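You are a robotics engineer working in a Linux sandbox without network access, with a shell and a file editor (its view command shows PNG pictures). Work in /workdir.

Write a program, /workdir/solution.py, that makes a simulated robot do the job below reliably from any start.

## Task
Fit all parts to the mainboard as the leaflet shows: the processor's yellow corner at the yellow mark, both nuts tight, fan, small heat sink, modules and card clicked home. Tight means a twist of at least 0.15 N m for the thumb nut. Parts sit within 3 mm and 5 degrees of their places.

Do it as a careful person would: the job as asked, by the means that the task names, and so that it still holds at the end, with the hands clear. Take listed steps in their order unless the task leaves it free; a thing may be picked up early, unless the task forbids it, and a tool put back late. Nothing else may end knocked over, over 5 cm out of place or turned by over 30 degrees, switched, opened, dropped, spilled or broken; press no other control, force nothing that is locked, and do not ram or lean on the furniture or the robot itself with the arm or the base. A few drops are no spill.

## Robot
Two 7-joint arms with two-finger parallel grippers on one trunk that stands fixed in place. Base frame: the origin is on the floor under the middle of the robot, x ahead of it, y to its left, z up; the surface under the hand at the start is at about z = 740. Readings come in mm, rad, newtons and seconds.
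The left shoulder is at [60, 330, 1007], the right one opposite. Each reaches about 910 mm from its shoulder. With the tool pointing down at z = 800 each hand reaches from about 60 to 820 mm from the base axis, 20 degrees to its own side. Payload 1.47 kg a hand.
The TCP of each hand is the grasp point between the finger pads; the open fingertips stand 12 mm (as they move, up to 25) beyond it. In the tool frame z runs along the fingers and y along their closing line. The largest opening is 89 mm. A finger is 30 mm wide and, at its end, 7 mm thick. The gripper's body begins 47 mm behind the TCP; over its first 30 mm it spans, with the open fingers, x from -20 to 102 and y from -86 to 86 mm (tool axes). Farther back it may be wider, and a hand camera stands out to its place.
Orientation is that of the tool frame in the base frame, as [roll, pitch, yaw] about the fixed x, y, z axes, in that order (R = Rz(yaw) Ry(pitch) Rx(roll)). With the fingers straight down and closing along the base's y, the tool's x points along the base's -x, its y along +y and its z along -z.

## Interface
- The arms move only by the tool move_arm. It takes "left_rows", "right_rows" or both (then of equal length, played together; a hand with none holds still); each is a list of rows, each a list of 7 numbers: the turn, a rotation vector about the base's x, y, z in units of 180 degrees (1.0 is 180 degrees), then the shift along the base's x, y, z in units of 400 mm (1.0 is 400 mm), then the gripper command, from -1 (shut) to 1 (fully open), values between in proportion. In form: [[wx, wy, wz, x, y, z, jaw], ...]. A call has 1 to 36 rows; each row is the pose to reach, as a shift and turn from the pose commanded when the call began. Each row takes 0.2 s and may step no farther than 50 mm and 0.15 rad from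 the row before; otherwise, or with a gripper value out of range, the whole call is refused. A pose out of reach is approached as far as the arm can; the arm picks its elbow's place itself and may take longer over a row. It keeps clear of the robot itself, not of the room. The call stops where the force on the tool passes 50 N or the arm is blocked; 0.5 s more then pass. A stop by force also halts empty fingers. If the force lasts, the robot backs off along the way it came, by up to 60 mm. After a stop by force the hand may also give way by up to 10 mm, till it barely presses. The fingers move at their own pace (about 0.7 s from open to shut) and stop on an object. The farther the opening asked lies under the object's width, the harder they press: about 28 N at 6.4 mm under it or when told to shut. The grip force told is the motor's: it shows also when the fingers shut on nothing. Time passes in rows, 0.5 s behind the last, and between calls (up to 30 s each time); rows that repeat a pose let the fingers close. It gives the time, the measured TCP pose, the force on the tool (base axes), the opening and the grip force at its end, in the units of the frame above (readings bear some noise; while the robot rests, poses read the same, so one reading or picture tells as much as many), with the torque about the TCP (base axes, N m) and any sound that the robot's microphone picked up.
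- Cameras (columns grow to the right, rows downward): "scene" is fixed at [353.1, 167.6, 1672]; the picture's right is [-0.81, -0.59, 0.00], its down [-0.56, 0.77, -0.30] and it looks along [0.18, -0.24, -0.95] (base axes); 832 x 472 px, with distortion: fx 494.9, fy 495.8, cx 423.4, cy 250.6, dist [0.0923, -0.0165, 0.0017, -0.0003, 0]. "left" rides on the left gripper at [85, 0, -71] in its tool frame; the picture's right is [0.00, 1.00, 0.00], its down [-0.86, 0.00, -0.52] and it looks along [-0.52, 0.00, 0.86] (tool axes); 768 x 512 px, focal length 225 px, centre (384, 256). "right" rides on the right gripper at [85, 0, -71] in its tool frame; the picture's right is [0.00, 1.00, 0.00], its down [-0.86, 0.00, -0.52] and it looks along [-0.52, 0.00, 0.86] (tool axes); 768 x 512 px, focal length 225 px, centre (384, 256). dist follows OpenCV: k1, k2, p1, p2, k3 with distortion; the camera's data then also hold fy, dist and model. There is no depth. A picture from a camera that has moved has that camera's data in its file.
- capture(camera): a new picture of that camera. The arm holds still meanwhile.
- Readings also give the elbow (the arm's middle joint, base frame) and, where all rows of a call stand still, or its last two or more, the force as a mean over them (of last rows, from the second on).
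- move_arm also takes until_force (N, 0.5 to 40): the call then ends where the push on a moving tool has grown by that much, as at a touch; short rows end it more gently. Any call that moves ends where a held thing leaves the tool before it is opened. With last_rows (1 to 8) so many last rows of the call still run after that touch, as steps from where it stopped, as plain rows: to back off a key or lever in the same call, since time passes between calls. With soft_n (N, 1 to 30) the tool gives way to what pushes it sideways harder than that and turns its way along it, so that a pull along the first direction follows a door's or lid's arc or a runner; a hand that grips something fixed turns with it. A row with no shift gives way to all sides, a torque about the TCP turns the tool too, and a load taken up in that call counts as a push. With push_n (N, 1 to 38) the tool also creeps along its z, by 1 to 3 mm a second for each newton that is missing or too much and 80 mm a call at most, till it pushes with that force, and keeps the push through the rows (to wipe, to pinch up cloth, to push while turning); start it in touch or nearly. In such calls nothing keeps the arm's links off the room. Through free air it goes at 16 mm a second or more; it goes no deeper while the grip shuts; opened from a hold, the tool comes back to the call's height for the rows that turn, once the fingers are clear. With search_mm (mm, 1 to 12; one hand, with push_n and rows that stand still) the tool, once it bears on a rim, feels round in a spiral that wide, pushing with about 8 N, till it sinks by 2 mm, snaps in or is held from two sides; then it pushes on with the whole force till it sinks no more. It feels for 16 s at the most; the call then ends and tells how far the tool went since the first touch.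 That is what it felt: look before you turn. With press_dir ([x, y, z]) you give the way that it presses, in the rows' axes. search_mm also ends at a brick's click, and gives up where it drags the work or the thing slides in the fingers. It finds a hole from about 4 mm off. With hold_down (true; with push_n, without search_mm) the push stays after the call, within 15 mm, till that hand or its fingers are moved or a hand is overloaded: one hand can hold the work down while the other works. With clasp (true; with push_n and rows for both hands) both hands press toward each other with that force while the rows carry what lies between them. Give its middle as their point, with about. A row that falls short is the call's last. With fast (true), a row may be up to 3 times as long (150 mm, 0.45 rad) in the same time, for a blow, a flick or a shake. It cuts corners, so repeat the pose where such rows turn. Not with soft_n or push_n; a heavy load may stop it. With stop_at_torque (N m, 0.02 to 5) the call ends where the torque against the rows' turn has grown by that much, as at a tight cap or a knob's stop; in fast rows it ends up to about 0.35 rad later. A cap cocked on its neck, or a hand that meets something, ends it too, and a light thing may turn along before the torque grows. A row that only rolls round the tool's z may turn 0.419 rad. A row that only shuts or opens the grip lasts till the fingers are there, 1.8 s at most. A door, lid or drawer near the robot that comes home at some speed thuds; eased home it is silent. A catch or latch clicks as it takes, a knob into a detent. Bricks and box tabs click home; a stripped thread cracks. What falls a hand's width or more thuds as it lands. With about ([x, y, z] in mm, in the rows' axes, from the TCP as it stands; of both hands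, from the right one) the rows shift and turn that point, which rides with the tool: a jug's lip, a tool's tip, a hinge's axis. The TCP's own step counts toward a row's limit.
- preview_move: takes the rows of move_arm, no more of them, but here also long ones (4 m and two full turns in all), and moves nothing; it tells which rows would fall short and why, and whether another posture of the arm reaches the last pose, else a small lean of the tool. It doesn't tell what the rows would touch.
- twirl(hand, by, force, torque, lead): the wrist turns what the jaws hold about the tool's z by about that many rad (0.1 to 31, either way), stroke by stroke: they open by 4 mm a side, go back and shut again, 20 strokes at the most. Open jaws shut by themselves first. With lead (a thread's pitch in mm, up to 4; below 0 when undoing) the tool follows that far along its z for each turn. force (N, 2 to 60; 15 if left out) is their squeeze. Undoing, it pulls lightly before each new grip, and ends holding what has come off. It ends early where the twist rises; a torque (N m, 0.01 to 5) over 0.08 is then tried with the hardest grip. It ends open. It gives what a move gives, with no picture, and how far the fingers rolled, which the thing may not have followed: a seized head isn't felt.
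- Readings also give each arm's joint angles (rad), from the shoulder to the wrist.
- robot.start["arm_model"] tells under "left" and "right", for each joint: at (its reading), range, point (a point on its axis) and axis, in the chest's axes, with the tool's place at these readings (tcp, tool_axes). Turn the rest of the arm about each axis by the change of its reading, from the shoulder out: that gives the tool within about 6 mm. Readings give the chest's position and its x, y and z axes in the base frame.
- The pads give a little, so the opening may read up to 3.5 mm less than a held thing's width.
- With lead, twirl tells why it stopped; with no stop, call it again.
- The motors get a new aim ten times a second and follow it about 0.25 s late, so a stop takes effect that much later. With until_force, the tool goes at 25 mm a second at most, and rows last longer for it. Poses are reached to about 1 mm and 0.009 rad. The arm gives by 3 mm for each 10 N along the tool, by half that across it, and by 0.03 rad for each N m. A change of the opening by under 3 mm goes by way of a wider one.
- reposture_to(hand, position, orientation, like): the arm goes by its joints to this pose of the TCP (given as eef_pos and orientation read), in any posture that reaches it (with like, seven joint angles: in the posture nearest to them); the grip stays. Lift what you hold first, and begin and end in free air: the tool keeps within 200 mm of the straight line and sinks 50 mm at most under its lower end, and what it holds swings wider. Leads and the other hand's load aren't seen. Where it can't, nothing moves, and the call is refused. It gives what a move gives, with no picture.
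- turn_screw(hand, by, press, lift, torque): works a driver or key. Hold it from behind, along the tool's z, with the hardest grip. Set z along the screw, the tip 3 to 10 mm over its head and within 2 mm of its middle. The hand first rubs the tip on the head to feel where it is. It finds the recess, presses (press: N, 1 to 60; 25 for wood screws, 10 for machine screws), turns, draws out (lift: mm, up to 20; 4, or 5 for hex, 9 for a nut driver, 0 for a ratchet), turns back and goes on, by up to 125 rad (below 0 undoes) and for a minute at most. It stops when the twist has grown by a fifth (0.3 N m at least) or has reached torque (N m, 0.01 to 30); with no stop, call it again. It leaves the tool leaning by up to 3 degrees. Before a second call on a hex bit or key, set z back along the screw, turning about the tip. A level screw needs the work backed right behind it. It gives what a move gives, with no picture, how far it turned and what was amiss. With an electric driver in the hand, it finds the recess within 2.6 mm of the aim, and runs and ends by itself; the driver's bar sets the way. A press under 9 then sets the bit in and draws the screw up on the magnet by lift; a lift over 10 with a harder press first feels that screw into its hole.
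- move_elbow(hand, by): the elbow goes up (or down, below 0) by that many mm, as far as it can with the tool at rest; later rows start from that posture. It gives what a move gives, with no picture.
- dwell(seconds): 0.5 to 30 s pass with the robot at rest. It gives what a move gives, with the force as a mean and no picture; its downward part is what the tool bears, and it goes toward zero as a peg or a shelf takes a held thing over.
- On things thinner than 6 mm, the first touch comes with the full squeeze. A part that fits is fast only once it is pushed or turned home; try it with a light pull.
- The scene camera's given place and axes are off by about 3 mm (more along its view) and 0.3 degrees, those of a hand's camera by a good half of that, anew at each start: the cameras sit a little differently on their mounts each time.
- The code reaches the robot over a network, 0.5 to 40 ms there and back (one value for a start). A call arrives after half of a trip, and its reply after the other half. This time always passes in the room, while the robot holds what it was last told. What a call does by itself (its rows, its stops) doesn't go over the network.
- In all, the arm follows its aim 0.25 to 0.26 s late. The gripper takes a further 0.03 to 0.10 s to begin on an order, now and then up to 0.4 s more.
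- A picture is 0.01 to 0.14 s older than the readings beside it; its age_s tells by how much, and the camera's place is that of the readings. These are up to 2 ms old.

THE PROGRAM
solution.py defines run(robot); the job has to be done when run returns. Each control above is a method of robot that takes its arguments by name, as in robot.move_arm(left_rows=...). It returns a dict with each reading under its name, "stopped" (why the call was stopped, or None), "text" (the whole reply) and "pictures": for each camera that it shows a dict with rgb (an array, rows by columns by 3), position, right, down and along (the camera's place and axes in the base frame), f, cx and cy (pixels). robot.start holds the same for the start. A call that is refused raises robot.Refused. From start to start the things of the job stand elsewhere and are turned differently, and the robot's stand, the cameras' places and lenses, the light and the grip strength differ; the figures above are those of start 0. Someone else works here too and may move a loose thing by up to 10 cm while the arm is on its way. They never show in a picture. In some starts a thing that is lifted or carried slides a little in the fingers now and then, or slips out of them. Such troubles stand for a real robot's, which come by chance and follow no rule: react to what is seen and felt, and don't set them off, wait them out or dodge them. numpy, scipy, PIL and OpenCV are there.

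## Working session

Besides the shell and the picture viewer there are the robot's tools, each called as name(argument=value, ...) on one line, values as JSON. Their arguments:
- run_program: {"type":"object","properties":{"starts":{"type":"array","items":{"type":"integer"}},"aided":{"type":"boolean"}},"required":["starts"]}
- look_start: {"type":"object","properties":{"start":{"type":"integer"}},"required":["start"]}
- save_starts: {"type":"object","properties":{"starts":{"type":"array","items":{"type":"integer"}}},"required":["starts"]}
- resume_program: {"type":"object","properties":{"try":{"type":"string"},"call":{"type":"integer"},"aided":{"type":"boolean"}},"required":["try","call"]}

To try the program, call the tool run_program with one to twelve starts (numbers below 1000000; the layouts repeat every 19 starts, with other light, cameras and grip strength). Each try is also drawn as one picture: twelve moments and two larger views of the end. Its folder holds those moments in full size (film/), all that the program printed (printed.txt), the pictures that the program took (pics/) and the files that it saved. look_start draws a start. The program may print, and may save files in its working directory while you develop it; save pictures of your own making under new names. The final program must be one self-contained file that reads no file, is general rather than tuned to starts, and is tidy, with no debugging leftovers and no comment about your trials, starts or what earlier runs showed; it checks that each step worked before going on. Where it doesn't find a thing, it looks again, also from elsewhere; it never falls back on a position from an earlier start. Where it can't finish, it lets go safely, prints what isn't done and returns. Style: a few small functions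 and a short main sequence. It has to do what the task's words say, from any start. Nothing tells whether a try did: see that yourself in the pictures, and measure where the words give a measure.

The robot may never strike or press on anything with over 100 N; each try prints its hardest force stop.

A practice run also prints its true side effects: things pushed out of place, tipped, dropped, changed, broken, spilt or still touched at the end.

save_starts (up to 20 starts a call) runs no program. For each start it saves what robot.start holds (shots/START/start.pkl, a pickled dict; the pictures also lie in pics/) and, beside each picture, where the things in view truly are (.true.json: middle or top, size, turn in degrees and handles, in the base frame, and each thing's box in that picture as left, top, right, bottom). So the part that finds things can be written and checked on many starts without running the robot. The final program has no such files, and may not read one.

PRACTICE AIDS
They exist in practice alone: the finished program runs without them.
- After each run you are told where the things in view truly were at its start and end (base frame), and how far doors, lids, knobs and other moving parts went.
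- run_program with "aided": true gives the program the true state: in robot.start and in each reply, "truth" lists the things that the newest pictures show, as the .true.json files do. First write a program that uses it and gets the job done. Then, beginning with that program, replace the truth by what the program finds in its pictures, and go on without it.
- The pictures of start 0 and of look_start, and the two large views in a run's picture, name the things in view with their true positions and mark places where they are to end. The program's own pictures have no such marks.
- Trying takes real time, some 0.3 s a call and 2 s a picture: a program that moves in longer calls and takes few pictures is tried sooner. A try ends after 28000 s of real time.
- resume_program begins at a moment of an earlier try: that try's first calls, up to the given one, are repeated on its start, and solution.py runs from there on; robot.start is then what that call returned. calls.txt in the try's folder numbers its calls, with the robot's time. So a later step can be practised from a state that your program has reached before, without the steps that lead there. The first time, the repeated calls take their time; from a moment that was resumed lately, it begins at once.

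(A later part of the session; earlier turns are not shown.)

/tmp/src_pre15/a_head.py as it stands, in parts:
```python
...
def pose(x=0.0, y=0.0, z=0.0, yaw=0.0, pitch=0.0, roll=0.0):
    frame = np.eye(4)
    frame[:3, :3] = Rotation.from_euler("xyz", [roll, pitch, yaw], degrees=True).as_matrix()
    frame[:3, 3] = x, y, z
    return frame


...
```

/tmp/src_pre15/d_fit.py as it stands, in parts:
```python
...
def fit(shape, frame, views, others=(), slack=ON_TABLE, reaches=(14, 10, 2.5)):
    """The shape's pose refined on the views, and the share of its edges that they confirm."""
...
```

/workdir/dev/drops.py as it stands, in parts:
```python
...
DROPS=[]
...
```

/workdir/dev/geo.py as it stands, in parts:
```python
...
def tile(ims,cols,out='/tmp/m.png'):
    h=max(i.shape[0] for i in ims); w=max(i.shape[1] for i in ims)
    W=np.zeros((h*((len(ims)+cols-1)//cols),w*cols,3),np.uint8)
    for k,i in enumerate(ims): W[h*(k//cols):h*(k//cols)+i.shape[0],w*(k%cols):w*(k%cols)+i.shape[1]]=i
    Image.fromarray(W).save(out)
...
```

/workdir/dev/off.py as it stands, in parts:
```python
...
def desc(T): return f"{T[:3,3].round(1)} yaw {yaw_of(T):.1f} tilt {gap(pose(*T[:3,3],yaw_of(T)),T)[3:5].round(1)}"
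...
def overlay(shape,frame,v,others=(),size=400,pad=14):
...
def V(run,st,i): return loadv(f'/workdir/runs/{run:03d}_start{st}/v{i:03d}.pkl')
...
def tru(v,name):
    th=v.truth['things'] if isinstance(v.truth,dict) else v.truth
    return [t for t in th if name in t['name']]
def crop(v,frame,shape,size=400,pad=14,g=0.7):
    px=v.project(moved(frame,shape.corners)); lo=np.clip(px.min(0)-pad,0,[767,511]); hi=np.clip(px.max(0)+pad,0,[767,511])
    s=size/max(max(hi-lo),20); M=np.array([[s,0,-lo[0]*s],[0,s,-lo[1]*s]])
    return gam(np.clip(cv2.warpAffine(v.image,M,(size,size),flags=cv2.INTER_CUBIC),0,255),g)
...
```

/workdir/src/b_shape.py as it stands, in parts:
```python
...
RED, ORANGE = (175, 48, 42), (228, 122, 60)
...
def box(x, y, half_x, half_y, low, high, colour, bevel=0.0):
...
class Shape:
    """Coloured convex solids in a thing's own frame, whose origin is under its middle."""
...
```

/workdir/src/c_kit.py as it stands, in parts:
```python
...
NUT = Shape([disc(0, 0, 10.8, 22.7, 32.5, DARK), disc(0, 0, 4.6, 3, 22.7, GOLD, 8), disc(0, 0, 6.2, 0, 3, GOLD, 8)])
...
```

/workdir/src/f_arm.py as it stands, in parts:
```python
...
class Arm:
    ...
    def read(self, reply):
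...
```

```bash
cd /workdir; grep -n -A22 'RESULT found processor' runs/017_start114/log.txt | head -60 | cut -c1-230
```

```text
109:  RESULT found processor [470.4 -84.2 763.8] yaw -20.0 tilt [0.3 0.3] 1.58  truth-est [-0.4  0.3 -1.2] yaw -20.0 tilt 0
110-  ===== processor
111-  plan processor 14.7 [r 7.5 w40 tip [0.  0.  1.5] tilt 0 st 403 tw 51] [r 7.2 w40 tip [0.  0.  1.5] tilt 0 st 458 tw 27]
112-  #67 211s r cross n25  at [471.3 -85.4 834.1] e [ 0.7 -0.7 -0.1] [ 0.   0.1 -0.2] f [-0.9  0.2 -0.4] w 50.7 q7 0.94 tw 50 st 408  
113-  #69 look v018
114-  judge processor [470.8 -84.3 763.9] yaw -19.8 tilt [0.2 0.9] moved [ 0.3  0.   0.1 -0.1  0.6  0.2] edges 0.82 like 0.75
115-      truth-est [-0.8  0.3 -1.3] yaw -20.0 tilt 0
116-  #70 214s r take n2  at [470.9 -84.6 814.3] e [-0.5  0.2  0.1] [-0. -0.  0.] f [-0.6 -0.1  0.7] w 50.7 q7 0.94 tw 50 st 408  
117-  #71 216s r take n8 {'until_force': 5} at [471.7 -85.1 789.3] e [ 0.6 -0.6  0.1] [-0. -0.  0.] f [ 0.3  0.8 -0.6] w 50.7 q7 0.96 tw 50 st 406  
118-  #72 217s r take n1  at [472.4 -84.7 791.6] e [1.1 0.1 2.3] [ 0.1  0.3 -0.1] f [-0.7 -0.4  4. ] w 31.9 q7 0.96 tw 50 st 406  
119-  #73 218s r unload n1  at [472.1 -84.6 791.6] e [0.4 0.2 0.2] [ 0.1  0.2 -0. ] f [1.4 0.  2.2] w 31.9 q7 0.96 tw 50 st 405  
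120-  #74 219s r unload n1  at [470.5 -84.4 791.4] e [-1.5  0.3 -0.7] [-0.1 -0.1 -0. ] f [1.7 0.1 1. ] w 31.9 q7 0.96 tw 50 st 405  
121-  #75 220s r let_go n1  at [471.  -84.6 791. ] e [-0.4 -0.  -0.8] [-0. -0. -0.] f [0.4 0.3 0.4] w 51.1 q7 0.96 tw 50 st 405  
122-  #76 221s r let_go n4  at [470.6 -84.7 820.9] e [-1.   0.1 -0.6] [ 0.1 -0.  -0. ] f [ 0.  -0.5  0.4] w 51.1 q7 0.94 tw 50 st 408  
123-  #77 222s r let_go n2  at [471.  -84.8 836.7] e [-0.4  0.1  0.4] [ 0.1 -0.  -0.1] f [-0.3 -0.8  0. ] w 51.1 q7 0.93 tw 50 st 411  
124-  RESULT lost the fingers missed the processor
125-  #78 225s r cross n11  at [471.6 -84.3 930. ] e [0.8 0.  0. ] [ 0.1 -0.1 -0.1] f [ 0.3  0.3 -0. ] w 51.1 q7 1.76 tw 100 st 437  
126-  #80 look v019
127-  #81 230s r cross n18  at [470.9 -84.1 930. ] e [0.1 0.2 0. ] [ 0.1 -0.1  0.1] f [-0.2 -0.  -0. ] w 51.1 q7 0.02 tw 0 st 438  
128-  #83 look v020
129-  #84 235s r cross n18  at [470.9 -84.1 930.3] e [0.1 0.2 0.3] [-0.1 -0.1  0.1] f [-0.4 -0.1 -0.1] w 51.1 q7 -1.72 tw -100 st 437  
130-  #86 look v021
131-  judge mainboard [490.7 -30.1 740. ] yaw 9.5 tilt [-0.  0.] moved [-0.1  0.1 -0.  -0.   0.  -0. ] edges 0.81 like 0.65
--
169:  RESULT found processor [469.2 -84.2 763.9] yaw -19.7 tilt [ 0.3 -0.1] 1.59  truth-est [-0.2  0.2 -1.3] yaw -20.0 tilt 0
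170-  ===== processor
171-  plan processor 14.6 [r 7.4 w40 tip [0.  0.  1.5] tilt 0 st 401 tw 51] [r 7.2 w40 tip [0.  0.  1.5] tilt 0 st 458 tw 27]
172-  #96 295s r cross n11  at [469.6 -84.7 834.6] e [ 0.6 -0.2  0.3] [0.  0.1 0.1] f [-0.7  0.2  0.3] w 51.1 q7 0.91 tw 51 st 406  
173-  #98 look v025
174-  judge processor [469.1 -84.2 763.9] yaw -19.6 tilt [ 0.1 -0.4] moved [-0.1 -0.   0.  -0.2 -0.3  0. ] edges 0.83 like 0.80
175-      truth-est [-0.1  0.2 -1.3] yaw -20.0 tilt 0
176-  #99 298s r take n2  at [469.2 -84.1 813.8] e [ 0.5  0.  -0.5] [-0.2 -0.  -0.1] f [ 0.6 -0.9  0.1] w 51.1 q7 0.93 tw 51 st 404  
177-  #100 300s r take n8 {'until_force': 5} at [468.9 -84.  789. ] e [ 0.   0.1 -0.3] [-0.2 -0.   0. ] f [ 0.1  0.5 -0.2] w 51.1 q7 0.94 tw 51 st 401  
178-  #101 301s r take n1  at [469.8 -83.4 791.3] e [0.9 0.7 2.1] [ 0.2  0.2 -0.1] f [0.1 0.  4.1] w 32.0 q7 0.94 tw 51 st 401  
179-  #102 302s r unload n1  at [469.7 -83.5 791.3] e [0.4 0.3 0. ] [ 0.2  0.1 -0. ] f [1.1 0.1 3.9] w 32.0 q7 0.94 tw 51 st 400  
180-  #103 303s r unload n1  at [469.3 -84.7 791.3] e [-0.2 -1.  -1.2] [-0.1 -0.   0.1] f [-0.6 -0.2  1.2] w 32.0 q7 0.94 tw 51 st 400  
181-  #104 304s r let_go n1  at [469.4 -84.7 791.2] e [-0.  -0.6 -0.8] [-0.1 -0.   0.1] f [-0.1 -0.   0.1] w 50.7 q7 0.94 tw 51 st 401  
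182-  #105 305s r let_go n4  at [469.  -83.7 821.2] e [-0.1  0.6 -0.5] [-0. -0.  0.] f [-0.6 -0.5 -0.3] w 50.7 q7 0.93 tw 51 st 404  
183-  #106 306s r let_go n2  at [469.  -84.  836.3] e [ 0.1  0.  -0.2] [-0. -0.  0.] f [-0.1 -0.5  0. ] w 50.7 q7 0.92 tw 51 st 407  
184-  RESULT lost the fingers missed the processor
185-  #107 309s r cross n11  at [468.7 -84.7 930.9] e [-0.4 -0.5  0.9] [ 0.3 -0.  -0.2] f [ 0.  -0.2  0.4] w 50.7 q7 1.75 tw 100 st 434  
186-  #109 look v026
187-  #110 314s r cross n18  at [469.2 -83.4 929.7] e [ 0.1  0.8 -0.3] [-0.1  0.2  0.1] f [ 0.  -0.3  0.1] w 50.7 q7 0.01 tw 0 st 435  
188-  #112 look v027
189-  #113 320s r cross n18  at [469.4 -84.3 929.8] e [ 0.3 -0.1 -0.2] [-0.2 -0.2  0.1] f [-0.1 -0.1  0.1] w 50.7 q7 -1.73 tw -100 st 435  
190-  #115 look v028
191-  judge mainboard [490.6 -30.2 740. ] yaw 9.5 tilt [-0.  0.] moved [-0.1 -0.1 -0.  -0.   0.   0. ] edges 0.81 like 0.66
--
229:  RESULT found processor [469.4 -84.6 763.8] yaw -19.3 tilt [0.3 0.1] 1.58  truth-est [-0.4 -0.4 -1.2] yaw -20.0 tilt 0
230-  ===== processor
231-  plan processor 14.7 [r 7.5 w40 tip [0.  0.  1.5] tilt 0 st 401 tw 50] [r 7.2 w40 tip [0.  0.  1.5] tilt 0 st 458 tw 27]
232-  #125 378s r cross n11  at [469.2 -84.9 834.5] e [-0.2  0.1  0.4] [-0.2  0.2 -0. ] f [ 0.2 -0.7 -0.4] w 50.7 q7 0.88 tw 50 st 407  
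233-  #127 look v032
234-  judge processor [469.3 -84.7 763.9] yaw -19.4 tilt [0.1 0.2] moved [-0.1 -0.2  0.1 -0.2  0.1 -0.1] edges 0.84 like 0.69
235-      truth-est [-0.3 -0.3 -1.3] yaw -20.0 tilt 0
236-  #128 380s r take n2  at [469.  -85.  815.3] e [-0.4 -0.2  1. ] [-0.  -0.2 -0. ] f [-0.3  1.  -0.7] w 50.7 q7 0.88 tw 50 st 405  
237-  #129 382s r take n8 {'until_force': 5} at [469.6 -84.3 789.4] e [0.2 0.5 0.1] [-0.  -0.2 -0. ] f [-0.2 -0.3 -0.7] w 50.7 q7 0.86 tw 50 st 403  
238-  #131 385s r take n1  at [470.3 -84.3 791.8] e [0.8 0.3 2.5] [0.4 0.2 0.1] f [0.7 0.4 2.9] w 31.8 q7 0.86 tw 50 st 402  
239-  #132 386s r unload n1  at [470.3 -84.4 791.8] e [0.4 0.  0.6] [0.2 0.1 0. ] f [1.  0.8 2.5] w 31.8 q7 0.86 tw 50 st 402  
240-  #133 386s r unload n1  at [469.3 -85.  791.8] e [-0.8 -0.6 -0.4] [-0.1 -0.   0. ] f [-0.2  0.5  1. ] w 31.8 q7 0.86 tw 50 st 402  
```

```bash
cd /workdir; grep -n -A45 'RESULT induced first thumb' runs/017_start115/log.txt | cut -c1-200; ls runs/017_start115 | head -30
```

```text
232:  RESULT induced first thumb nut 2 9
233-  #145 377s r cross n9  at [563.5 -73.3 891.8] e [ 1.1  0.4 -0.9] [ 0.3 -0.2  0.2] f [-0.1 -0.   0.1] w 0.0 q7 0.52 tw 24 st 507  the held thing left the tool
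234-  #146 378s r check_hold n1  at [563.5 -73.3 891.7] e [ 0.   0.  -0.1] [ 0. -0. -0.] f [-0.1 -0.2  0. ] w 31.9 q7 0.52 tw 24 st 507  
235-  RESULT lost the first thumb nut slipped out of the fingers
236-  #147 382s r cross n14  at [563.  -73.1 930.5] e [-0.   0.   0.5] [ 0.1 -0.1 -0.3] f [-0.1  0.  -0. ] w 31.9 q7 1.78 tw 100 st 517  
237-  #149 look v030
238-  #150 387s r cross n18  at [562.5 -73.4 930.4] e [-0.5 -0.3  0.4] [-0.2  0.1 -0. ] f [ 0.  -0.1 -0. ] w 31.9 q7 0.11 tw 0 st 517  
239-  #152 look v031
240-  #153 392s r cross n18  at [562.6 -73.5 930.7] e [-0.4 -0.4  0.7] [-0.3 -0.   0.2] f [-0.2 -0.  -0.4] w 31.9 q7 -1.56 tw -100 st 516  
241-  #155 look v032
242-  judge mainboard [541.5 -24.8 740. ] yaw -86.7 tilt [-0.  0.] moved [-0.   0.2 -0.   0.  -0.   0. ] edges 0.85 like 0.64
243-      truth-est [-0.5 -0.2 -0.5] yaw -87.0 tilt 0
244-  judge parts holder [ 474.1 -214.1  740. ] yaw -111.0 tilt [0. 0.] moved [ 0.4  0.3 -0.   0.   0.   0.2] edges 0.89 like 0.91
245-      truth-est [-0.1  1.1  2. ] yaw -111.0 tilt 0
246-  judge first thumb nut [ 457.6 -240.   748. ] yaw -111.1 tilt [0.1 0. ] moved [ 0.  -0.2  0.   0.1  0.  -0. ] edges 0.02 like 0.47
247-  judge first thumb nut [562.3 -73.7 772.7] yaw -86.7 tilt [ 0.1 -0.1] moved [-0.   0.   0.   0.1 -0.1 -0. ] edges 0.09 like 0.41
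248-  elbow [ 0.08  0.37  0.45  1.7  -0.18  1.1  -1.62] 403.6 [-0.03  0.02 -0.22 -0.1   0.11  0.21]
249-  #157 406s r cross n8  at [ 465.7 -233.3  850.1] e [-0.5 -0.5  0.1] [0.  0.1 0.1] f [-0.2  0.3 -0.2] w 31.9 q7 -1.75 tw -100 st 353  
250-  #159 look v033
251-  #160 411s r cross n18  at [ 465.7 -232.7  849.6] e [-0.5  0.1 -0.4] [-0.1 -0.   0.1] f [ 0.9 -0.6 -0.6] w 31.9 q7 0.01 tw 0 st 353  
252-  #162 look v034
253-  #163 416s r cross n18  at [ 466.1 -232.7  850.1] e [-0.1  0.1  0.1] [-0.  -0.1 -0.2] f [-0.2  0.3  0. ] w 31.9 q7 1.74 tw 100 st 353  
254-  #165 look v035
255-  judge first thumb nut [ 457.7 -240.1  748. ] yaw -111.0 tilt [ 0.1 -0.1] moved [ 0.1  0.   0.   0.1 -0.1 -0. ] edges 0.06 like 0.61
256-  judge first thumb nut [562.1 -73.4 772.7] yaw -86.8 tilt [0.3 0.1] moved [-0.3 -0.2 -0.   0.3  0.1 -0. ] edges 0.09 like 0.28
257-  judge first thumb nut [ 462.9 -234.   740.5] yaw 136.4 tilt [8.1 4.5] moved [ 2.1  0.9 -1.7  0.9  2.9  0.5] edges 0.45 like 0.71
258-  judge first thumb nut [ 465.5 -230.4  740.1] yaw 139.9 tilt [2.2 3.3] moved [ 2.  -1.8  0.1  2.2  3.4  0.5] edges 0.41 like 0.71
259-  judge first thumb nut [ 467.1 -236.   739.1] yaw 81.1 tilt [ 2.1 -3.3] moved [-1.8 -1.5 -0.9  2.1 -3.3 -0.1] edges 0.39 like 0.68
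260-  judge first thumb nut [ 467.  -236.6  738.6] yaw -120.2 tilt [-3.1  1.7] moved [ 1.9  2.9 -1.4 -3.2  1.7  0.5] edges 0.35 like 0.69
261-  judge first thumb nut [ 465.9 -232.5  772.1] yaw -40.6 tilt [  0.1 177.3] moved [ 0.4  0.5  0.4 -1.6 -2.7  0. ] edges 0.14 like 0.34
262-  judge first thumb nut [ 465.9 -232.4  772.1] yaw 139.4 tilt [  -0.1 -177.3] moved [-0.4 -0.6  0.4  1.6  2.7  0.1] edges 0.14 like 0.34
263-  judge first thumb nut [ 465.5 -230.4  740.1] yaw -40.1 tilt [-2.2 -3.3] moved [-2.   1.8  0.1 -2.2 -3.3  0.5] edges 0.41 like 0.71
264-  judge first thumb nut [ 465.5 -230.4  740.1] yaw 139.9 tilt [2.2 3.3] moved [ 2.  -1.8  0.1  2.2  3.4  0.5] edges 0.41 like 0.71
265-  judge first thumb nut [ 465.5 -230.4  740.1] yaw -130.0 tilt [ 3.3 -2.2] moved [-1.8 -2.   0.1  3.3 -2.2  0.4] edges 0.41 like 0.71
266-  judge first thumb nut [ 465.5 -230.4  740.1] yaw 50.0 tilt [-3.3  2.2] moved [ 1.8  2.   0.1 -3.3  2.2  0.4] edges 0.41 like 0.71
267-  judge first thumb nut [ 465.9 -232.5  772.1] yaw 49.4 tilt [ -0.1 178.3] moved [-0.5  0.4  0.4  2.7 -1.7  0. ] edges 0.14 like 0.34
268-  judge first thumb nut [ 465.9 -232.4  772.1] yaw -130.6 tilt [   0.1 -178.3] moved [ 0.6 -0.4  0.4 -2.7  1.6  0. ] edges 0.14 like 0.34
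269-  judge first thumb nut [ 466.3 -234.   740.1] yaw 164.1 tilt [8.4 4.5] moved [-0.8 -0.6 -0.4  3.9  2.5 -0.4] edges 0.49 like 0.69
270-  judge first thumb nut [ 465.1 -233.1  740.5] yaw 33.0 tilt [-6.9  2.7] moved [ 0.3  1.   0.3 -4.1  2.3 -0.2] edges 0.46 like 0.71
271-  judge first thumb nut [ 466.3 -236.3  738.7] yaw 79.7 tilt [ 3.5 -2.8] moved [-2.3 -1.4 -1.4  1.7 -2.3 -0.7] edges 0.39 like 0.69
272-  judge first thumb nut [ 465.1 -231.4  769.5] yaw -15.4 tilt [ -0.2 175.2] moved [-0.1  0.5  3.4 -1.6 -2.7  0.2] edges 0.13 like 0.12
273-  judge first thumb nut [ 465.1 -231.4  769.4] yaw 164.6 tilt [   0.2 -175.1] moved [ 0.  -0.5  3.5  1.4  2.8  0.2] edges 0.13 like 0.13
274-  judge first thumb nut [ 466.2 -234.   740.1] yaw -15.9 tilt [-8.4 -4.5] moved [ 0.8  0.6 -0.4 -3.9 -2.4 -0.4] edges 0.49 like 0.69
275-  judge first thumb nut [ 466.3 -234.   740.1] yaw 164.1 tilt [8.4 4.5] moved [-0.8 -0.6 -0.4  3.9  2.5 -0.4] edges 0.49 like 0.69
276-  judge first thumb nut [ 466.2 -234.   740.1] yaw -105.2 tilt [ 4.4 -8.4] moved [-0.6  0.7 -0.4  2.4 -3.9 -0.4] edges 0.49 like 0.69
277-  judge first thumb nut [ 466.3 -234.   740.1] yaw 74.8 tilt [-4.5  8.4] moved [ 0.7 -0.8 -0.4 -2.5  3.9 -0.4] edges 0.49 like 0.69
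calls.txt
film
film.png
log.txt
pics
printed.txt
solution.py
v001.pkl
v002.pkl
v003.pkl
v004.pkl
v005.pkl
v006.pkl
v007.pkl
v008.pkl
v009.pkl
v010.pkl
v011.pkl
v012.pkl
v013.pkl
v014.pkl
v015.pkl
v016.pkl
v017.pkl
v018.pkl
v019.pkl
v020.pkl
v021.pkl
v022.pkl
v023.pkl
```

```bash
cd /workdir; export OMP_NUM_THREADS=1; cat > /tmp/a.py <<'E'
exec(open('/workdir/dev/off.py').read())
vs=[V(17,115,i) for i in (33,34,35)]
print(tru(vs[0],'nut'))
fr=pose(465,-234,748)
ims=[crop(v,fr,NUT,400,40) for v in vs]
Image.fromarray(tile(ims,3) if False else np.hstack(ims).astype(np.uint8)).save('/tmp/a.png')
E
python3 /tmp/a.py; grep -n 'RESULT' runs/017_start116/log.txt | sed -n 8,30p | cut -c1-170
```

```text
[{'name': 'thumb nut', 'centre': [415.0, -223.0, 764.0], 'size': [22.0, 22.0, 33.0], 'yaw': -111.0, 'tilt': 0, 'foot_top_z': [748.0, 781.0]}, {'name': 'thumb nut', 'centre': [465.0, -234.0, 764.0], 'size': [22.0, 22.0, 33.0], 'yaw': -112.0, 'tilt': 0, 'foot_top_z': [748.0, 781.0]}]
207:  RESULT insert large heat sink [ 0.3 -0.1  0.5] False
226:  RESULT induced first thumb nut 6 9
229:  RESULT lost the first thumb nut slipped out of the fingers
277:  RESULT found first thumb nut [560.1 -86.6 760.9] yaw 137.0 tilt [ 7.4 77.8] 0.96  truth-est [-0.8  0.4 -0.2] yaw 57.0 tilt 78
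289:  RESULT lost the fingers missed the first thumb nut
334:  RESULT found first thumb nut [560.  -86.7 760.7] yaw 137.1 tilt [10.8 76.7] 0.98  truth-est [-0.9  0.4 -0.2] yaw 57.0 tilt 78
367:  RESULT insert first thumb nut [ 0.4 -0.2 -1.4] False
394:  RESULT induced second thumb nut 0 3
397:  RESULT lost the second thumb nut slipped out of the fingers
444:  RESULT found second thumb nut [617.5  20.1 759.7] yaw 155.7 tilt [36.4 54.3] 0.87  truth-est [-0.5  0.2  0.2] yaw -128.0 tilt 66
477:  RESULT insert second thumb nut [ 0.6  0.7 -0.5] False
494:  RESULT induced fan 2 5
497:  RESULT lost the fan slipped out of the fingers
536:  RESULT found fan [716.6 125.1 739.8] yaw -172.4 tilt [-0.2 -0.3] 1.48  truth-est [ 0.4 -0.1 -0.3] yaw -82.0 tilt 0
565:  RESULT insert fan [-0.8  1.2 -0.6] True
580:  RESULT induced small heat sink 15 19
583:  RESULT lost the small heat sink slipped out of the fingers
658:  RESULT found small heat sink [581.6  81.7 764.1] yaw -42.5 tilt [   2.3 -165.8] 1.30  truth-est [ 0.5  0.3 -0.5] yaw 46.0 tilt 158
715:  RESULT insert small heat sink [-1.  -0.6  2.3] False
723:  RESULT insert small heat sink [-2.2 -0.3 -1.7] True
```

View /tmp/a.png

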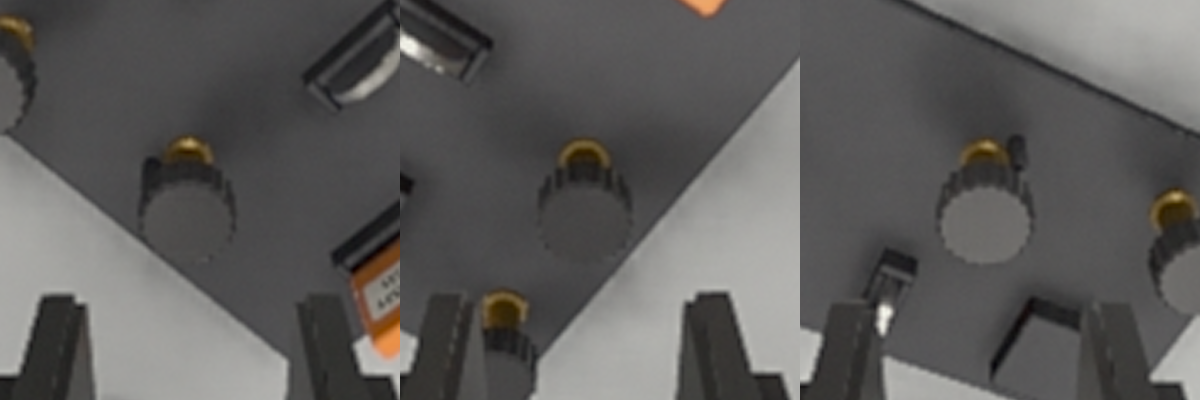

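```bash
cd /workdir; sed -n '278,290p;335,393p' runs/017_start116/log.txt | cut -c1-200
```

```text
  ===== first thumb nut
  plan first thumb nut 44.9 [r 16.3 w22 tip [ 6.3  0.  37.6] tilt 46 st 477 tw 43] [l 13.1 w22 tip [-13.6   0.   25.2] tilt 20 st 589 tw 79]
  #181 461s r cross n16  at [ 552.9 -112.4  820.6] e [ 1.1 -2.2 -2.3] [0.2 0.  0.1] f [-0.  -0.  -0.2] w 32.2 q7 0.35 tw 41 st 485  
  #183 look v035
  judge first thumb nut [560.3 -86.3 760.6] yaw -49.3 tilt [ 16.3 -76.1] moved [-0.3  0.3 -0.  -0.1  0.1 -0. ] edges 0.83 like 0.57
      truth-est [-1.1  0.1 -0.1] yaw 57.0 tilt 78
  #185 464s r take n2  at [546.5 -95.2 810.1] e [-0.3  1.4  1.2] [0.1 0.1 0.1] f [0. 0. 0.] w 32.2 q7 0.35 tw 42 st 480  
  #186 466s r take n8 {'until_force': 5} at [541.1 -82.4 798. ] e [ 0.9 -2.7  6.4] [-0.  -0.   0.1] f [ 0.5 -0.5 -0.4] w 32.2 q7 0.34 tw 43 st 478  stopped in row 8 (right hand): the force on the tool
  #187 467s r let_go n1  at [541.  -82.4 798. ] e [-0.1  0.   0. ] [-0.   0.1 -0. ] f [ 0.1 -0.3  0.2] w 32.2 q7 0.34 tw 43 st 477  
  #188 468s r let_go n4  at [ 549.5 -103.7  819.3] e [ 0.6 -1.   0.6] [ 0.1  0.1 -0. ] f [-0.2  0.9 -0.4] w 32.2 q7 0.36 tw 41 st 482  
  #189 469s r let_go n2  at [ 551.9 -113.2  829.4] e [-1.2  0.   0.1] [ 0.1  0.  -0. ] f [ 0.2 -0.3 -0.2] w 32.2 q7 0.36 tw 41 st 484  
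  RESULT lost the fingers missed the first thumb nut
  #190 473s r cross n16  at [561.6 -85.  929.9] e [ 1.3  1.3 -0.1] [ 0.1  0.2 -0.1] f [ 0.3 -0.2  0.1] w 32.2 q7 1.72 tw 100 st 511  
  ===== first thumb nut
  plan first thumb nut 29.9 [r 15.3 w22 tip [-8.7  0.  14.8] tilt 32 st 389 tw -75] [r 14.6 w22 tip [-8.7  0.  14.8] tilt 50 st 326 tw 8]
  #210 546s r cross n36  at [511.7 -65.6 830.8] e [-2.7  2.1 -0.7] [-0.  -0.1  0. ] f [-0.1  0.1  0.4] w 32.2 q7 -0.71 tw -73 st 376  
  #212 look v042
  judge first thumb nut [560.  -86.8 760.7] yaw 130.6 tilt [-14.8  76.3] moved [-0.1  0.1 -0.  -0.1 -0.  -0. ] edges 0.83 like 0.61
      truth-est [-0.8  0.5 -0.2] yaw 57.0 tilt 78
  #213 548s r take n2  at [524.2 -71.1 813.8] e [-0.   0.2 -0.6] [ 0.  -0.1  0.1] f [-0.1 -0.7  0.1] w 32.2 q7 -0.68 tw -74 st 381  
  #215 551s r take n8 {'until_force': 5} at [539.3 -77.4 793.6] e [ 2.6 -1.9  0.4] [ 0.  -0.1  0.1] f [ 0.6 -0.2 -0.2] w 32.2 q7 -0.65 tw -75 st 390  
  #216 552s r take n1  at [539.  -76.5 793.8] e [ 2.3 -1.   0.6] [-0.1 -0.3  0. ] f [ 3.8 -2.2  0.4] w 31.7 q7 -0.64 tw -75 st 390  
  #217 552s r take n1  at [536.1 -74.8 792.8] e [-1.5  1.1 -0.6] [-0.   0.4  0. ] f [ 1.1 -0.8  0.6] w 21.0 q7 -0.64 tw -75 st 388  
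  #218 554s r pick n5  at [536.3 -76.3 812.3] e [-0.7 -0.9 -0.9] [-0.   0.2  0. ] f [0.3 0.3 0. ] w 21.0 q7 -0.71 tw -75 st 387  
  #219 559s r cross n25  at [552.8 -87.1 882.3] e [0.6 1.2 0.5] [ 0.   0.2 -0.3] f [-0.2 -0.2 -0.1] w 21.0 q7 2.65 tw 8 st 313  
  #221 look v043
  judge first thumb nut [578.8 -75.4 851.7] yaw 24.7 tilt [-0.3  0.2] moved [-0.  -0.1 -1.9  0.   0.4 -0. ] edges 0.55 like 0.90
  judge first thumb nut [579.2 -74.8 847.4] yaw 24.8 tilt [-0.4  0.6] moved [ 0.6  0.2 -2.2 -0.1  0.7  0.1] edges 0.73 like 0.93
     held truth-est [-1.3 -1.3  5.4] yaw -4.0 tilt 4
  judge mainboard [564.4 -24.6 740. ] yaw -95.3 tilt [-0.  0.] moved [-0.4 -0.5  0.  -0.   0.   0.1] edges 0.81 like 0.62
      truth-est [ 0.6 -0.4 -0.5] yaw -95.0 tilt 0
  #223 564s r line_up n3  at [552.3 -90.2 838.4] e [ 1.3 -1.6  1.8] [ 0.2 -0.2  0. ] f [ 0.1 -0.2 -0. ] w 21.0 q7 2.62 tw 6 st 317  
  #225 look v044
  judge first thumb nut [579.  -77.4 802.7] yaw 25.0 tilt [0.2 0.5] moved [ 0.1  0.  -1.1 -0.   0.3  0.1] edges 0.76 like 0.93
  judge first thumb nut [579.4 -77.3 800.9] yaw 24.9 tilt [0.2 0.4] moved [ 0.6 -0.1  1.1  0.   0.2  0.1] edges 0.85 like 0.94
     held truth-est [-1.6 -1.7  8.8] yaw -4.0 tilt 3
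  judge mainboard [564.2 -24.9 740. ] yaw -95.3 tilt [-0.  0.] moved [ 0.4 -0.2  0.  -0.   0.   0.1] edges 0.78 like 0.61
      truth-est [ 0.8 -0.1 -0.5] yaw -95.0 tilt 0
  #226 567s r insert n4 {'until_force': 4} at [549.6 -89.8 827. ] e [-0.4 -0.6  0.5] [ 0.   0.2 -0.2] f [ 0.1 -0.8  0.5] w 21.0 q7 2.58 tw 8 st 317  
  #227 569s r insert n10 {'until_force': 3} at [550.1 -88.5 813.9] e [ 0.1  0.7 -0.5] [ 0.   0.2 -0.2] f [-0.7 -0.6 -0.2] w 21.0 q7 2.57 tw 9 st 322  
        rel [ 0.2  0.7 -1.4]
  #228 570s r press n1  at [550.6 -89.4 814. ] e [ 0.7 -0.1  1. ] [ 0.1  0.2 -0.2] f [0.8 1.  1.1] w 21.0 q7 2.57 tw 8 st 322  
        rel [ 0.7 -0.1 -1.2]
  #229 571s r press n1  at [550.2 -89.4 813.8] e [ 0.3 -0.2  1.6] [-0.1  0.1  0.1] f [ 0.8 -0.2  4.5] w 21.0 q7 2.57 tw 9 st 321  
        rel [ 0.4 -0.2 -1.4]
  RESULT insert first thumb nut [ 0.4 -0.2 -1.4] False
  #230 572s r unload n1  at [550.  -89.4 813.8] e [-0.1 -0.1 -0.4] [-0.1 -0.1  0.2] f [ 0.6 -1.1  2.6] w 21.0 q7 2.57 tw 10 st 321  
  #231 572s r unload n1  at [549.3 -88.8 813.9] e [-0.8  0.6 -0.9] [ 0.1 -0.2  0.1] f [-0.8  0.6  0.5] w 21.0 q7 2.57 tw 9 st 321  
  #232 573s r let_go n1  at [549.4 -89.  813.9] e [-0.4  0.2 -0.5] [ 0.  -0.1  0.1] f [0.  0.  0.2] w 28.7 q7 2.57 tw 9 st 321  
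  #233 575s r let_go n4  at [528.1 -97.9 831.9] e [-0.4  0.9 -1.4] [ 0.  -0.1  0. ] f [ 0.3 -0.1 -0.4] w 28.7 q7 2.58 tw 10 st 294  
  #234 576s r let_go n2  at [ 517.6 -104.4  841.8] e [-0.2 -1.1 -0.4] [ 0. -0.  0.] f [-0.6  0.4  0. ] w 28.7 q7 2.60 tw 9 st 279  
  ===== second thumb nut
  plan second thumb nut 5.7 [r 2.1 w22 tip [ 0.   0.  14.5] tilt 0 st 293 tw -7] [r 3.6 w22 tip [ 0.   0.  14.5] tilt 0 st 561 tw 39]
  elbow [-0.2   0.21  0.62  2.35 -2.9   0.27  2.81] 578.7 [-0.72  0.2  -0.01  0.06 -0.02  0.02]
  #236 582s r cross n11  at [ 410.5 -219.4  831.7] e [ 0.5 -0.6 -0.8] [-0.   0.2  0.1] f [ 0.   0.  -0.1] w 32.8 q7 0.50 tw -7 st 299  
  #238 look v045
  judge parts holder [ 465.5 -193.8  740. ] yaw -95.2 tilt [0. 0.] moved [ 0.1  1.  -0.   0.   0.  -0.1] edges 0.96 like 0.88
      truth-est [-0.5 -0.2  2. ] yaw -95.0 tilt 0
  judge second thumb nut [ 410.9 -219.   747.9] yaw 24.7 tilt [ 0.1 -0.1] moved [-0.1 -0.  -0.1  0.1 -0.1 -0. ] edges 0.79 like 0.51
      truth-est [ 0.1  0.1 -0.2] yaw -95.0 tilt 0
  #239 585s r take n2  at [ 411.6 -220.3  811.9] e [ 0.7 -1.1 -0.5] [-0.1 -0.1  0. ] f [ 0.8 -0.4 -0.3] w 32.8 q7 0.52 tw -7 st 297  
  #240 587s r take n8 {'until_force': 5} at [ 410.6 -218.6  788.1] e [-0.3  0.5  0.7] [-0.1  0.1  0. ] f [ 0.1 -0.6 -0.3] w 32.8 q7 0.55 tw -7 st 293  
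  #241 588s r take n1  at [ 410.5 -218.7  788.1] e [-0.3  0.2  0.4] [-0.1  0.   0. ] f [-0.2  0.2 -0. ] w 21.5 q7 0.55 tw -7 st 293  
  #242 589s r pick n5  at [ 409.2 -218.5  808.1] e [-1.5  0.3  0.2] [-0.  0.  0.] f [ 0.5 -0.1  0.3] w 21.5 q7 0.52 tw -7 st 294  
  elbow [-1.45  0.22  1.72  2.6  -0.39  0.61  0.16] 590.6 [-0.9  -0.63  0.05 -0.03 -0.1   0.01]
  #245 594s r cross n12  at [588.5  24.4 891.1] e [ 1.9  1.2 -2.2] [ 0.2 -0.2 -0.2] f [ 0.1 -0.2  0. ] w 21.5 q7 0.33 tw 39 st 575  
  #247 look v046
  judge second thumb nut [588.5  24.6 851.2] yaw -5.1 tilt [0.2 0.2] moved [-0.  -0.   0.3 -0.  -0.   0. ] edges 0.46 like 0.47
  judge second thumb nut [588.5  24.6 848.9] yaw -5.1 tilt [0.2 0.2] moved [-0.  0.  2. -0.  0. -0.] edges 0.18 like 0.42
     held truth-est [ 0.5  0.4 -0.5] yaw -125.0 tilt 0
  judge mainboard [564.4 -25.  740. ] yaw -95.5 tilt [-0.  0.] moved [ 0.   0.3 -0.   0.   0.  -0.2] edges 0.81 like 0.60
      truth-est [ 0.6  0.  -0.5] yaw -95.0 tilt 0
```

```bash
cd /workdir; export OMP_NUM_THREADS=1; cat > /tmp/a.py <<'E'
exec(open('/workdir/dev/off.py').read())
v=V(17,116,44)
print(tru(v,'nut'), desc(v.camera))
est=pose(579.4,-77.3,800.9,24.9); tr=pose(577.8,-79,809.7,24.9)
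ims=[overlay(NUT,f,v,size=450,pad=40) for f in (est,tr)]
Image.fromarray(np.hstack(ims).astype(np.uint8)).save('/tmp/a.png')
for f in (est,tr):
    g,s=fit(NUT,f,[v],(),(2,2,3,2,2,2),(6,2.5)); print(desc(g),s)
E
python3 /tmp/a.py
```

```text
[{'name': 'thumb nut', 'centre': [411.0, -219.0, 764.0], 'size': [22.0, 22.0, 33.0], 'yaw': -95.0, 'tilt': 0, 'foot_top_z': [748.0, 781.0]}, {'name': 'thumb nut', 'centre': [578.0, -79.0, 826.0], 'size': [22.0, 22.0, 33.0], 'yaw': -4.0, 'tilt': 3, 'foot_top_z': [809.0, 843.0]}] [554.9 -91.8 948.7] yaw 114.8 tilt [ -0.1 177.1]
[579.4 -77.1 801.8] yaw 24.9 tilt [-0.1  0. ] 0.4288030397426564
[577.9 -77.8 810.4] yaw 24.8 tilt [-0.4  0.6] 0.4500107076674358
```

View /tmp/a.png

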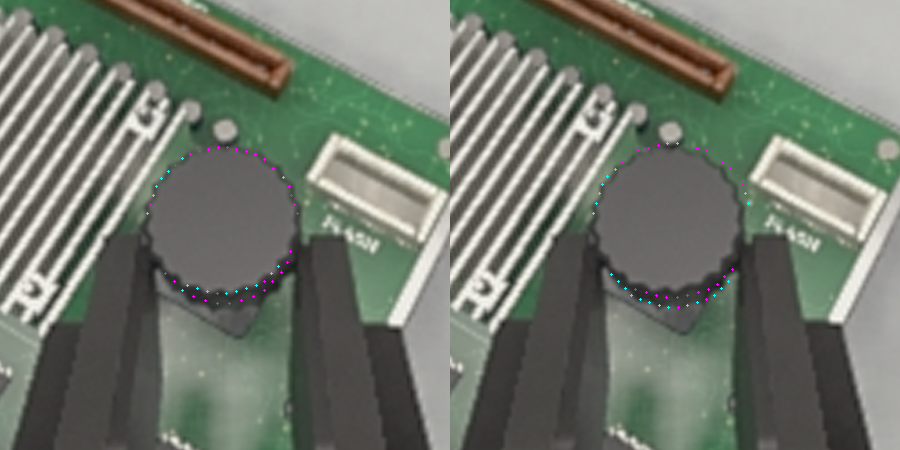

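```bash
cd /workdir; export OMP_NUM_THREADS=1; cat dev/drops.py dev/dtest.py dev/drun.sh; grep -i cell /tmp/o.txt | cut -c1-200
```

```text
exec(open('/workdir/dev/off.py').read())
import json,re,os
DROPS=[]
for d in sorted(glob.glob('/workdir/runs/012_start*'),key=lambda d:int(d.split('start')[1])):
    st=int(d.split('start')[1])
    for l in open(d+'/log.txt'):
        if 'DROP' in l:
            r=json.loads(l.split('DROP')[1]); r['st']=st; DROPS.append(r)
exec(open('/workdir/dev/drops.py').read())
os.makedirs('/tmp/dt',exist_ok=True)
def note(*a): pass
def wire(v,shape,frame,c,size=200):
    r=np.ptp(shape.corners)*0.6+8
    im=crop(v,pose(*c),Shape([box(0,0,r,r,-1,1,RED)]),size,2,0.8)
    px=v.project(moved(pose(*c),Shape([box(0,0,r,r,-1,1,RED)]).corners)); lo=np.clip(px.min(0)-2,0,[767,511]); hi=np.clip(px.max(0)+2,0,[767,511]); s=size/max(max(hi-lo),20)
    pts=visible_edges(shape,frame,v,[])[0]
    for q in (v.project(moved(frame,pts))-lo)*s: cv2.circle(im,tuple(int(round(a)) for a in q),0,(0,255,255),-1)
    q=((v.project(moved(frame,[[0,0,shape.middle[2]],[0,0,shape.high[2]+6]]))-lo)*s).astype(int); cv2.line(im,tuple(q[0].tolist()),tuple(q[1].tolist()),(255,0,255),1)
    return im
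def case(k):
    r=DROPS[k]; vs=[V(12,r['st'],i) for i in range(r['first'],r['last']+1)]
    b=fake(r['st']); T={t.name:t for t in b.things}
    for n,f in known(V(12,r['st'],11)).items(): T[n].put(f,T[n].base)
    c=np.vstack([moved(f,s.corners) for s,f in b.scene()]); b.area=np.array([c.min(0),c.max(0)])[:,:2]
    for n,f in known(vs[0]).items(): T[n].put(f,T[n].base)
    for j in range(k):
        if DROPS[j]['st']==r['st']:
            t=T[DROPS[j]['name']]
            try: t.put(pickle.load(open(f'/tmp/dt/{j}.pkl','rb')))
            except: t.place=None
    return r,b,T[r['name']],vs,np.array(r['truth']['centre'])
def truth_of(*a): return ''
if __name__=='__main__':
  mode=sys.argv[1]
  for k in (range(int(sys.argv[2]),int(sys.argv[3])) if len(sys.argv)==4 else map(int,sys.argv[2].split(','))):
    if k>=len(DROPS) or not DROPS[k]['truth']: continue
    r,b,part,vs,c=case(k); sh=part.shape; t=time.time()
    out=f"{k} {r['name'][-9:]:9s} t{r['truth']['tilt']:<3d}"
    ab=np.array([r['a'],r['b']]); area=np.clip([ab.min(0)-130,ab.max(0)+130],*(b.area+MARGIN)); ok=False
    def note(*a):
        global out
        if a[0]=='RESULT found': out+=f' {a[3]} {a[4]}'
    for g in b.suspects(part,vs[:3],area):
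        d=norm((moved(g,sh.middle)-c)[:2]); out+=f' /{d:.0f}'
        if d<30:
            ok=b.examine(part,g,vs[3:])
            if ok: break
    if ok:
        f=part.frame; out+=f' err {norm(moved(f,sh.middle)-c):.1f} t{np.degrees(np.arccos(np.clip(f[2,2],-1,1))):.0f}'
        im=np.hstack([wire(v,sh,f,c) for v in vs[3:]]); cv2.putText(im,str(k),(2,12),0,0.5,(255,255,255)); Image.fromarray(im).save(f'/tmp/dt/{k}.png')
        if norm(moved(f,sh.middle)-c)<5: pickle.dump(f,open(f'/tmp/dt/{k}.pkl','wb'))
    print(out,'' if ok else 'MISS',f'{time.time()-t:.0f}s',flush=True)
#!/bin/bash
export OMP_NUM_THREADS=1; cd /workdir
python3 dev/dtest.py $1 0 40 > /tmp/o1.txt 2>&1 & python3 dev/dtest.py $1 40 80 > /tmp/o2.txt 2>&1; wait; cat /tmp/o1.txt /tmp/o2.txt | sort -k2,2 -s > /tmp/o.txt
77 fan       t17  glob 0.37/1 | 0.88,0.30/0.4 t17 0.88,0.30/0.4 t17 | false lock cell 0.75,0.01
29 heat sink t90  glob 0.57/1 | 0.49,0.56/1.6 t20 0.44,0.59/0.8 t23 | false lock cell 0.82,0.03
59 heat sink t0   glob 0.19/2 | 0.75,0.17/3.1 t1 0.75,0.17/3.1 t1 | false lock cell 0.34,-0.04
6 ideo card t58  glob 0.38/1 | 0.80,0.24/1.3 t58 0.79,0.16/1.3 t58 | false lock cell 0.13,0.11
30 ideo card t63  glob 0.21/5 | 0.74,0.21/0.3 t62 0.75,0.13/0.3 t62 | false lock cell 0.00,0.40
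79 ideo card t3   glob 0.11/1 | 0.77,0.04/0.6 t3 0.50,0.02/12.4 t177 | false lock cell 0.91,-0.01
0 lock cell t90  glob 0.10/1 | 0.35,0.02/2.2 t66 0.28,0.02/3.8 t72 | false processor 0.15,-0.07
21 lock cell t45  glob 0.05/2 | 0.52,0.02/44.9 t37 0.42,0.02/45.3 t157 | false ideo card 0.00,-0.01
39 lock cell t90  glob 0.15/257 0.14/0 | 0.47,0.04/13.0 t111 0.43,0.04/13.4 t115 | false ry module 0.87,0.11
47 lock cell t27  glob 0.08/53 0.04/5 | 0.30,-0.03/47.2 t96 0.29,-0.03/46.3 t80 | false ry module 0.00,-0.05
50 lock cell t74  glob 0.06/235 0.04/0 | 0.57,0.01/3.4 t78 0.50,0.01/1.8 t79 | false processor 0.22,-0.07
62 lock cell t19  glob 0.15/131 0.04/4 | 0.80,0.00/48.0 t81 0.79,0.00/48.2 t83 | false ry module 0.02,-0.04
72 lock cell t90  glob 0.18/1 | 0.28,0.05/14.1 t117 0.00,0.05/7.2 t125 | false heat sink 0.16,-0.05
34 ry module t82  glob 0.47/1 | 0.84,0.55/0.9 t77 0.84,0.40/0.9 t77 | false lock cell 0.65,0.14
26 sh module t95  glob 0.29/1 | 0.78,0.35/0.6 t94 0.78,0.32/0.6 t94 | false lock cell 0.68,-0.02
41 sh module t90  glob 0.50/1 | 0.86,0.50/1.0 t89 0.86,0.50/1.0 t89 | false lock cell 0.58,0.01
60 thumb nut t77  glob 0.31/1 | 0.76,0.36/1.3 t79 0.73,0.35/1.3 t78 | false lock cell 0.00,0.02
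```

```bash
cd /workdir; export OMP_NUM_THREADS=1; cat > /tmp/a.py <<'E'
exec(open('/workdir/dev/drops.py').read())
rows=[]
for k,r in enumerate(DROPS):
    if 'cell' in r['name'] and r['truth']:
        print(k,r['st'],r['first'],r['last'],r['truth'])
        vs=[V(12,r['st'],i) for i in range(r['first'],r['last']+1)]
        c=r['truth']['centre']; B=Shape([box(0,0,16,16,-1,1,RED)])
        rows.append(np.hstack([crop(v,pose(*c),B,190,2,0.8) for v in vs[:6]]))
Image.fromarray(np.vstack(rows).astype(np.uint8)).save('/tmp/a.png')
E
python3 /tmp/a.py
```

```text
0 1 12 17 {'name': 'clock cell', 'centre': [579.0, -21.0, 762.0], 'size': [20.0, 3.0, 20.0], 'yaw': -1.0, 'tilt': 90, 'foot_top_z': [760.0, 763.0]}
21 5 19 24 {'name': 'clock cell', 'centre': [536.0, -181.0, 758.0], 'size': [20.0, 3.0, 20.0], 'yaw': -89.0, 'tilt': 45, 'foot_top_z': [744.0, 772.0]}
39 6 69 74 {'name': 'clock cell', 'centre': [574.0, 115.0, 742.0], 'size': [20.0, 3.0, 20.0], 'yaw': 132.0, 'tilt': 90, 'foot_top_z': [740.0, 743.0]}
47 7 61 66 {'name': 'clock cell', 'centre': [511.0, -186.0, 758.0], 'size': [20.0, 3.0, 20.0], 'yaw': -102.0, 'tilt': 27, 'foot_top_z': [745.0, 771.0]}
50 9 12 17 {'name': 'clock cell', 'centre': [657.0, 12.0, 770.0], 'size': [20.0, 3.0, 20.0], 'yaw': -92.0, 'tilt': 74, 'foot_top_z': [758.0, 782.0]}
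62 10 26 31 {'name': 'clock cell', 'centre': [595.0, 2.0, 765.0], 'size': [20.0, 3.0, 20.0], 'yaw': -88.0, 'tilt': 19, 'foot_top_z': [753.0, 778.0]}
72 12 30 35 {'name': 'clock cell', 'centre': [544.0, -117.0, 742.0], 'size': [20.0, 3.0, 20.0], 'yaw': -123.0, 'tilt': 90, 'foot_top_z': [740.0, 743.0]}
```

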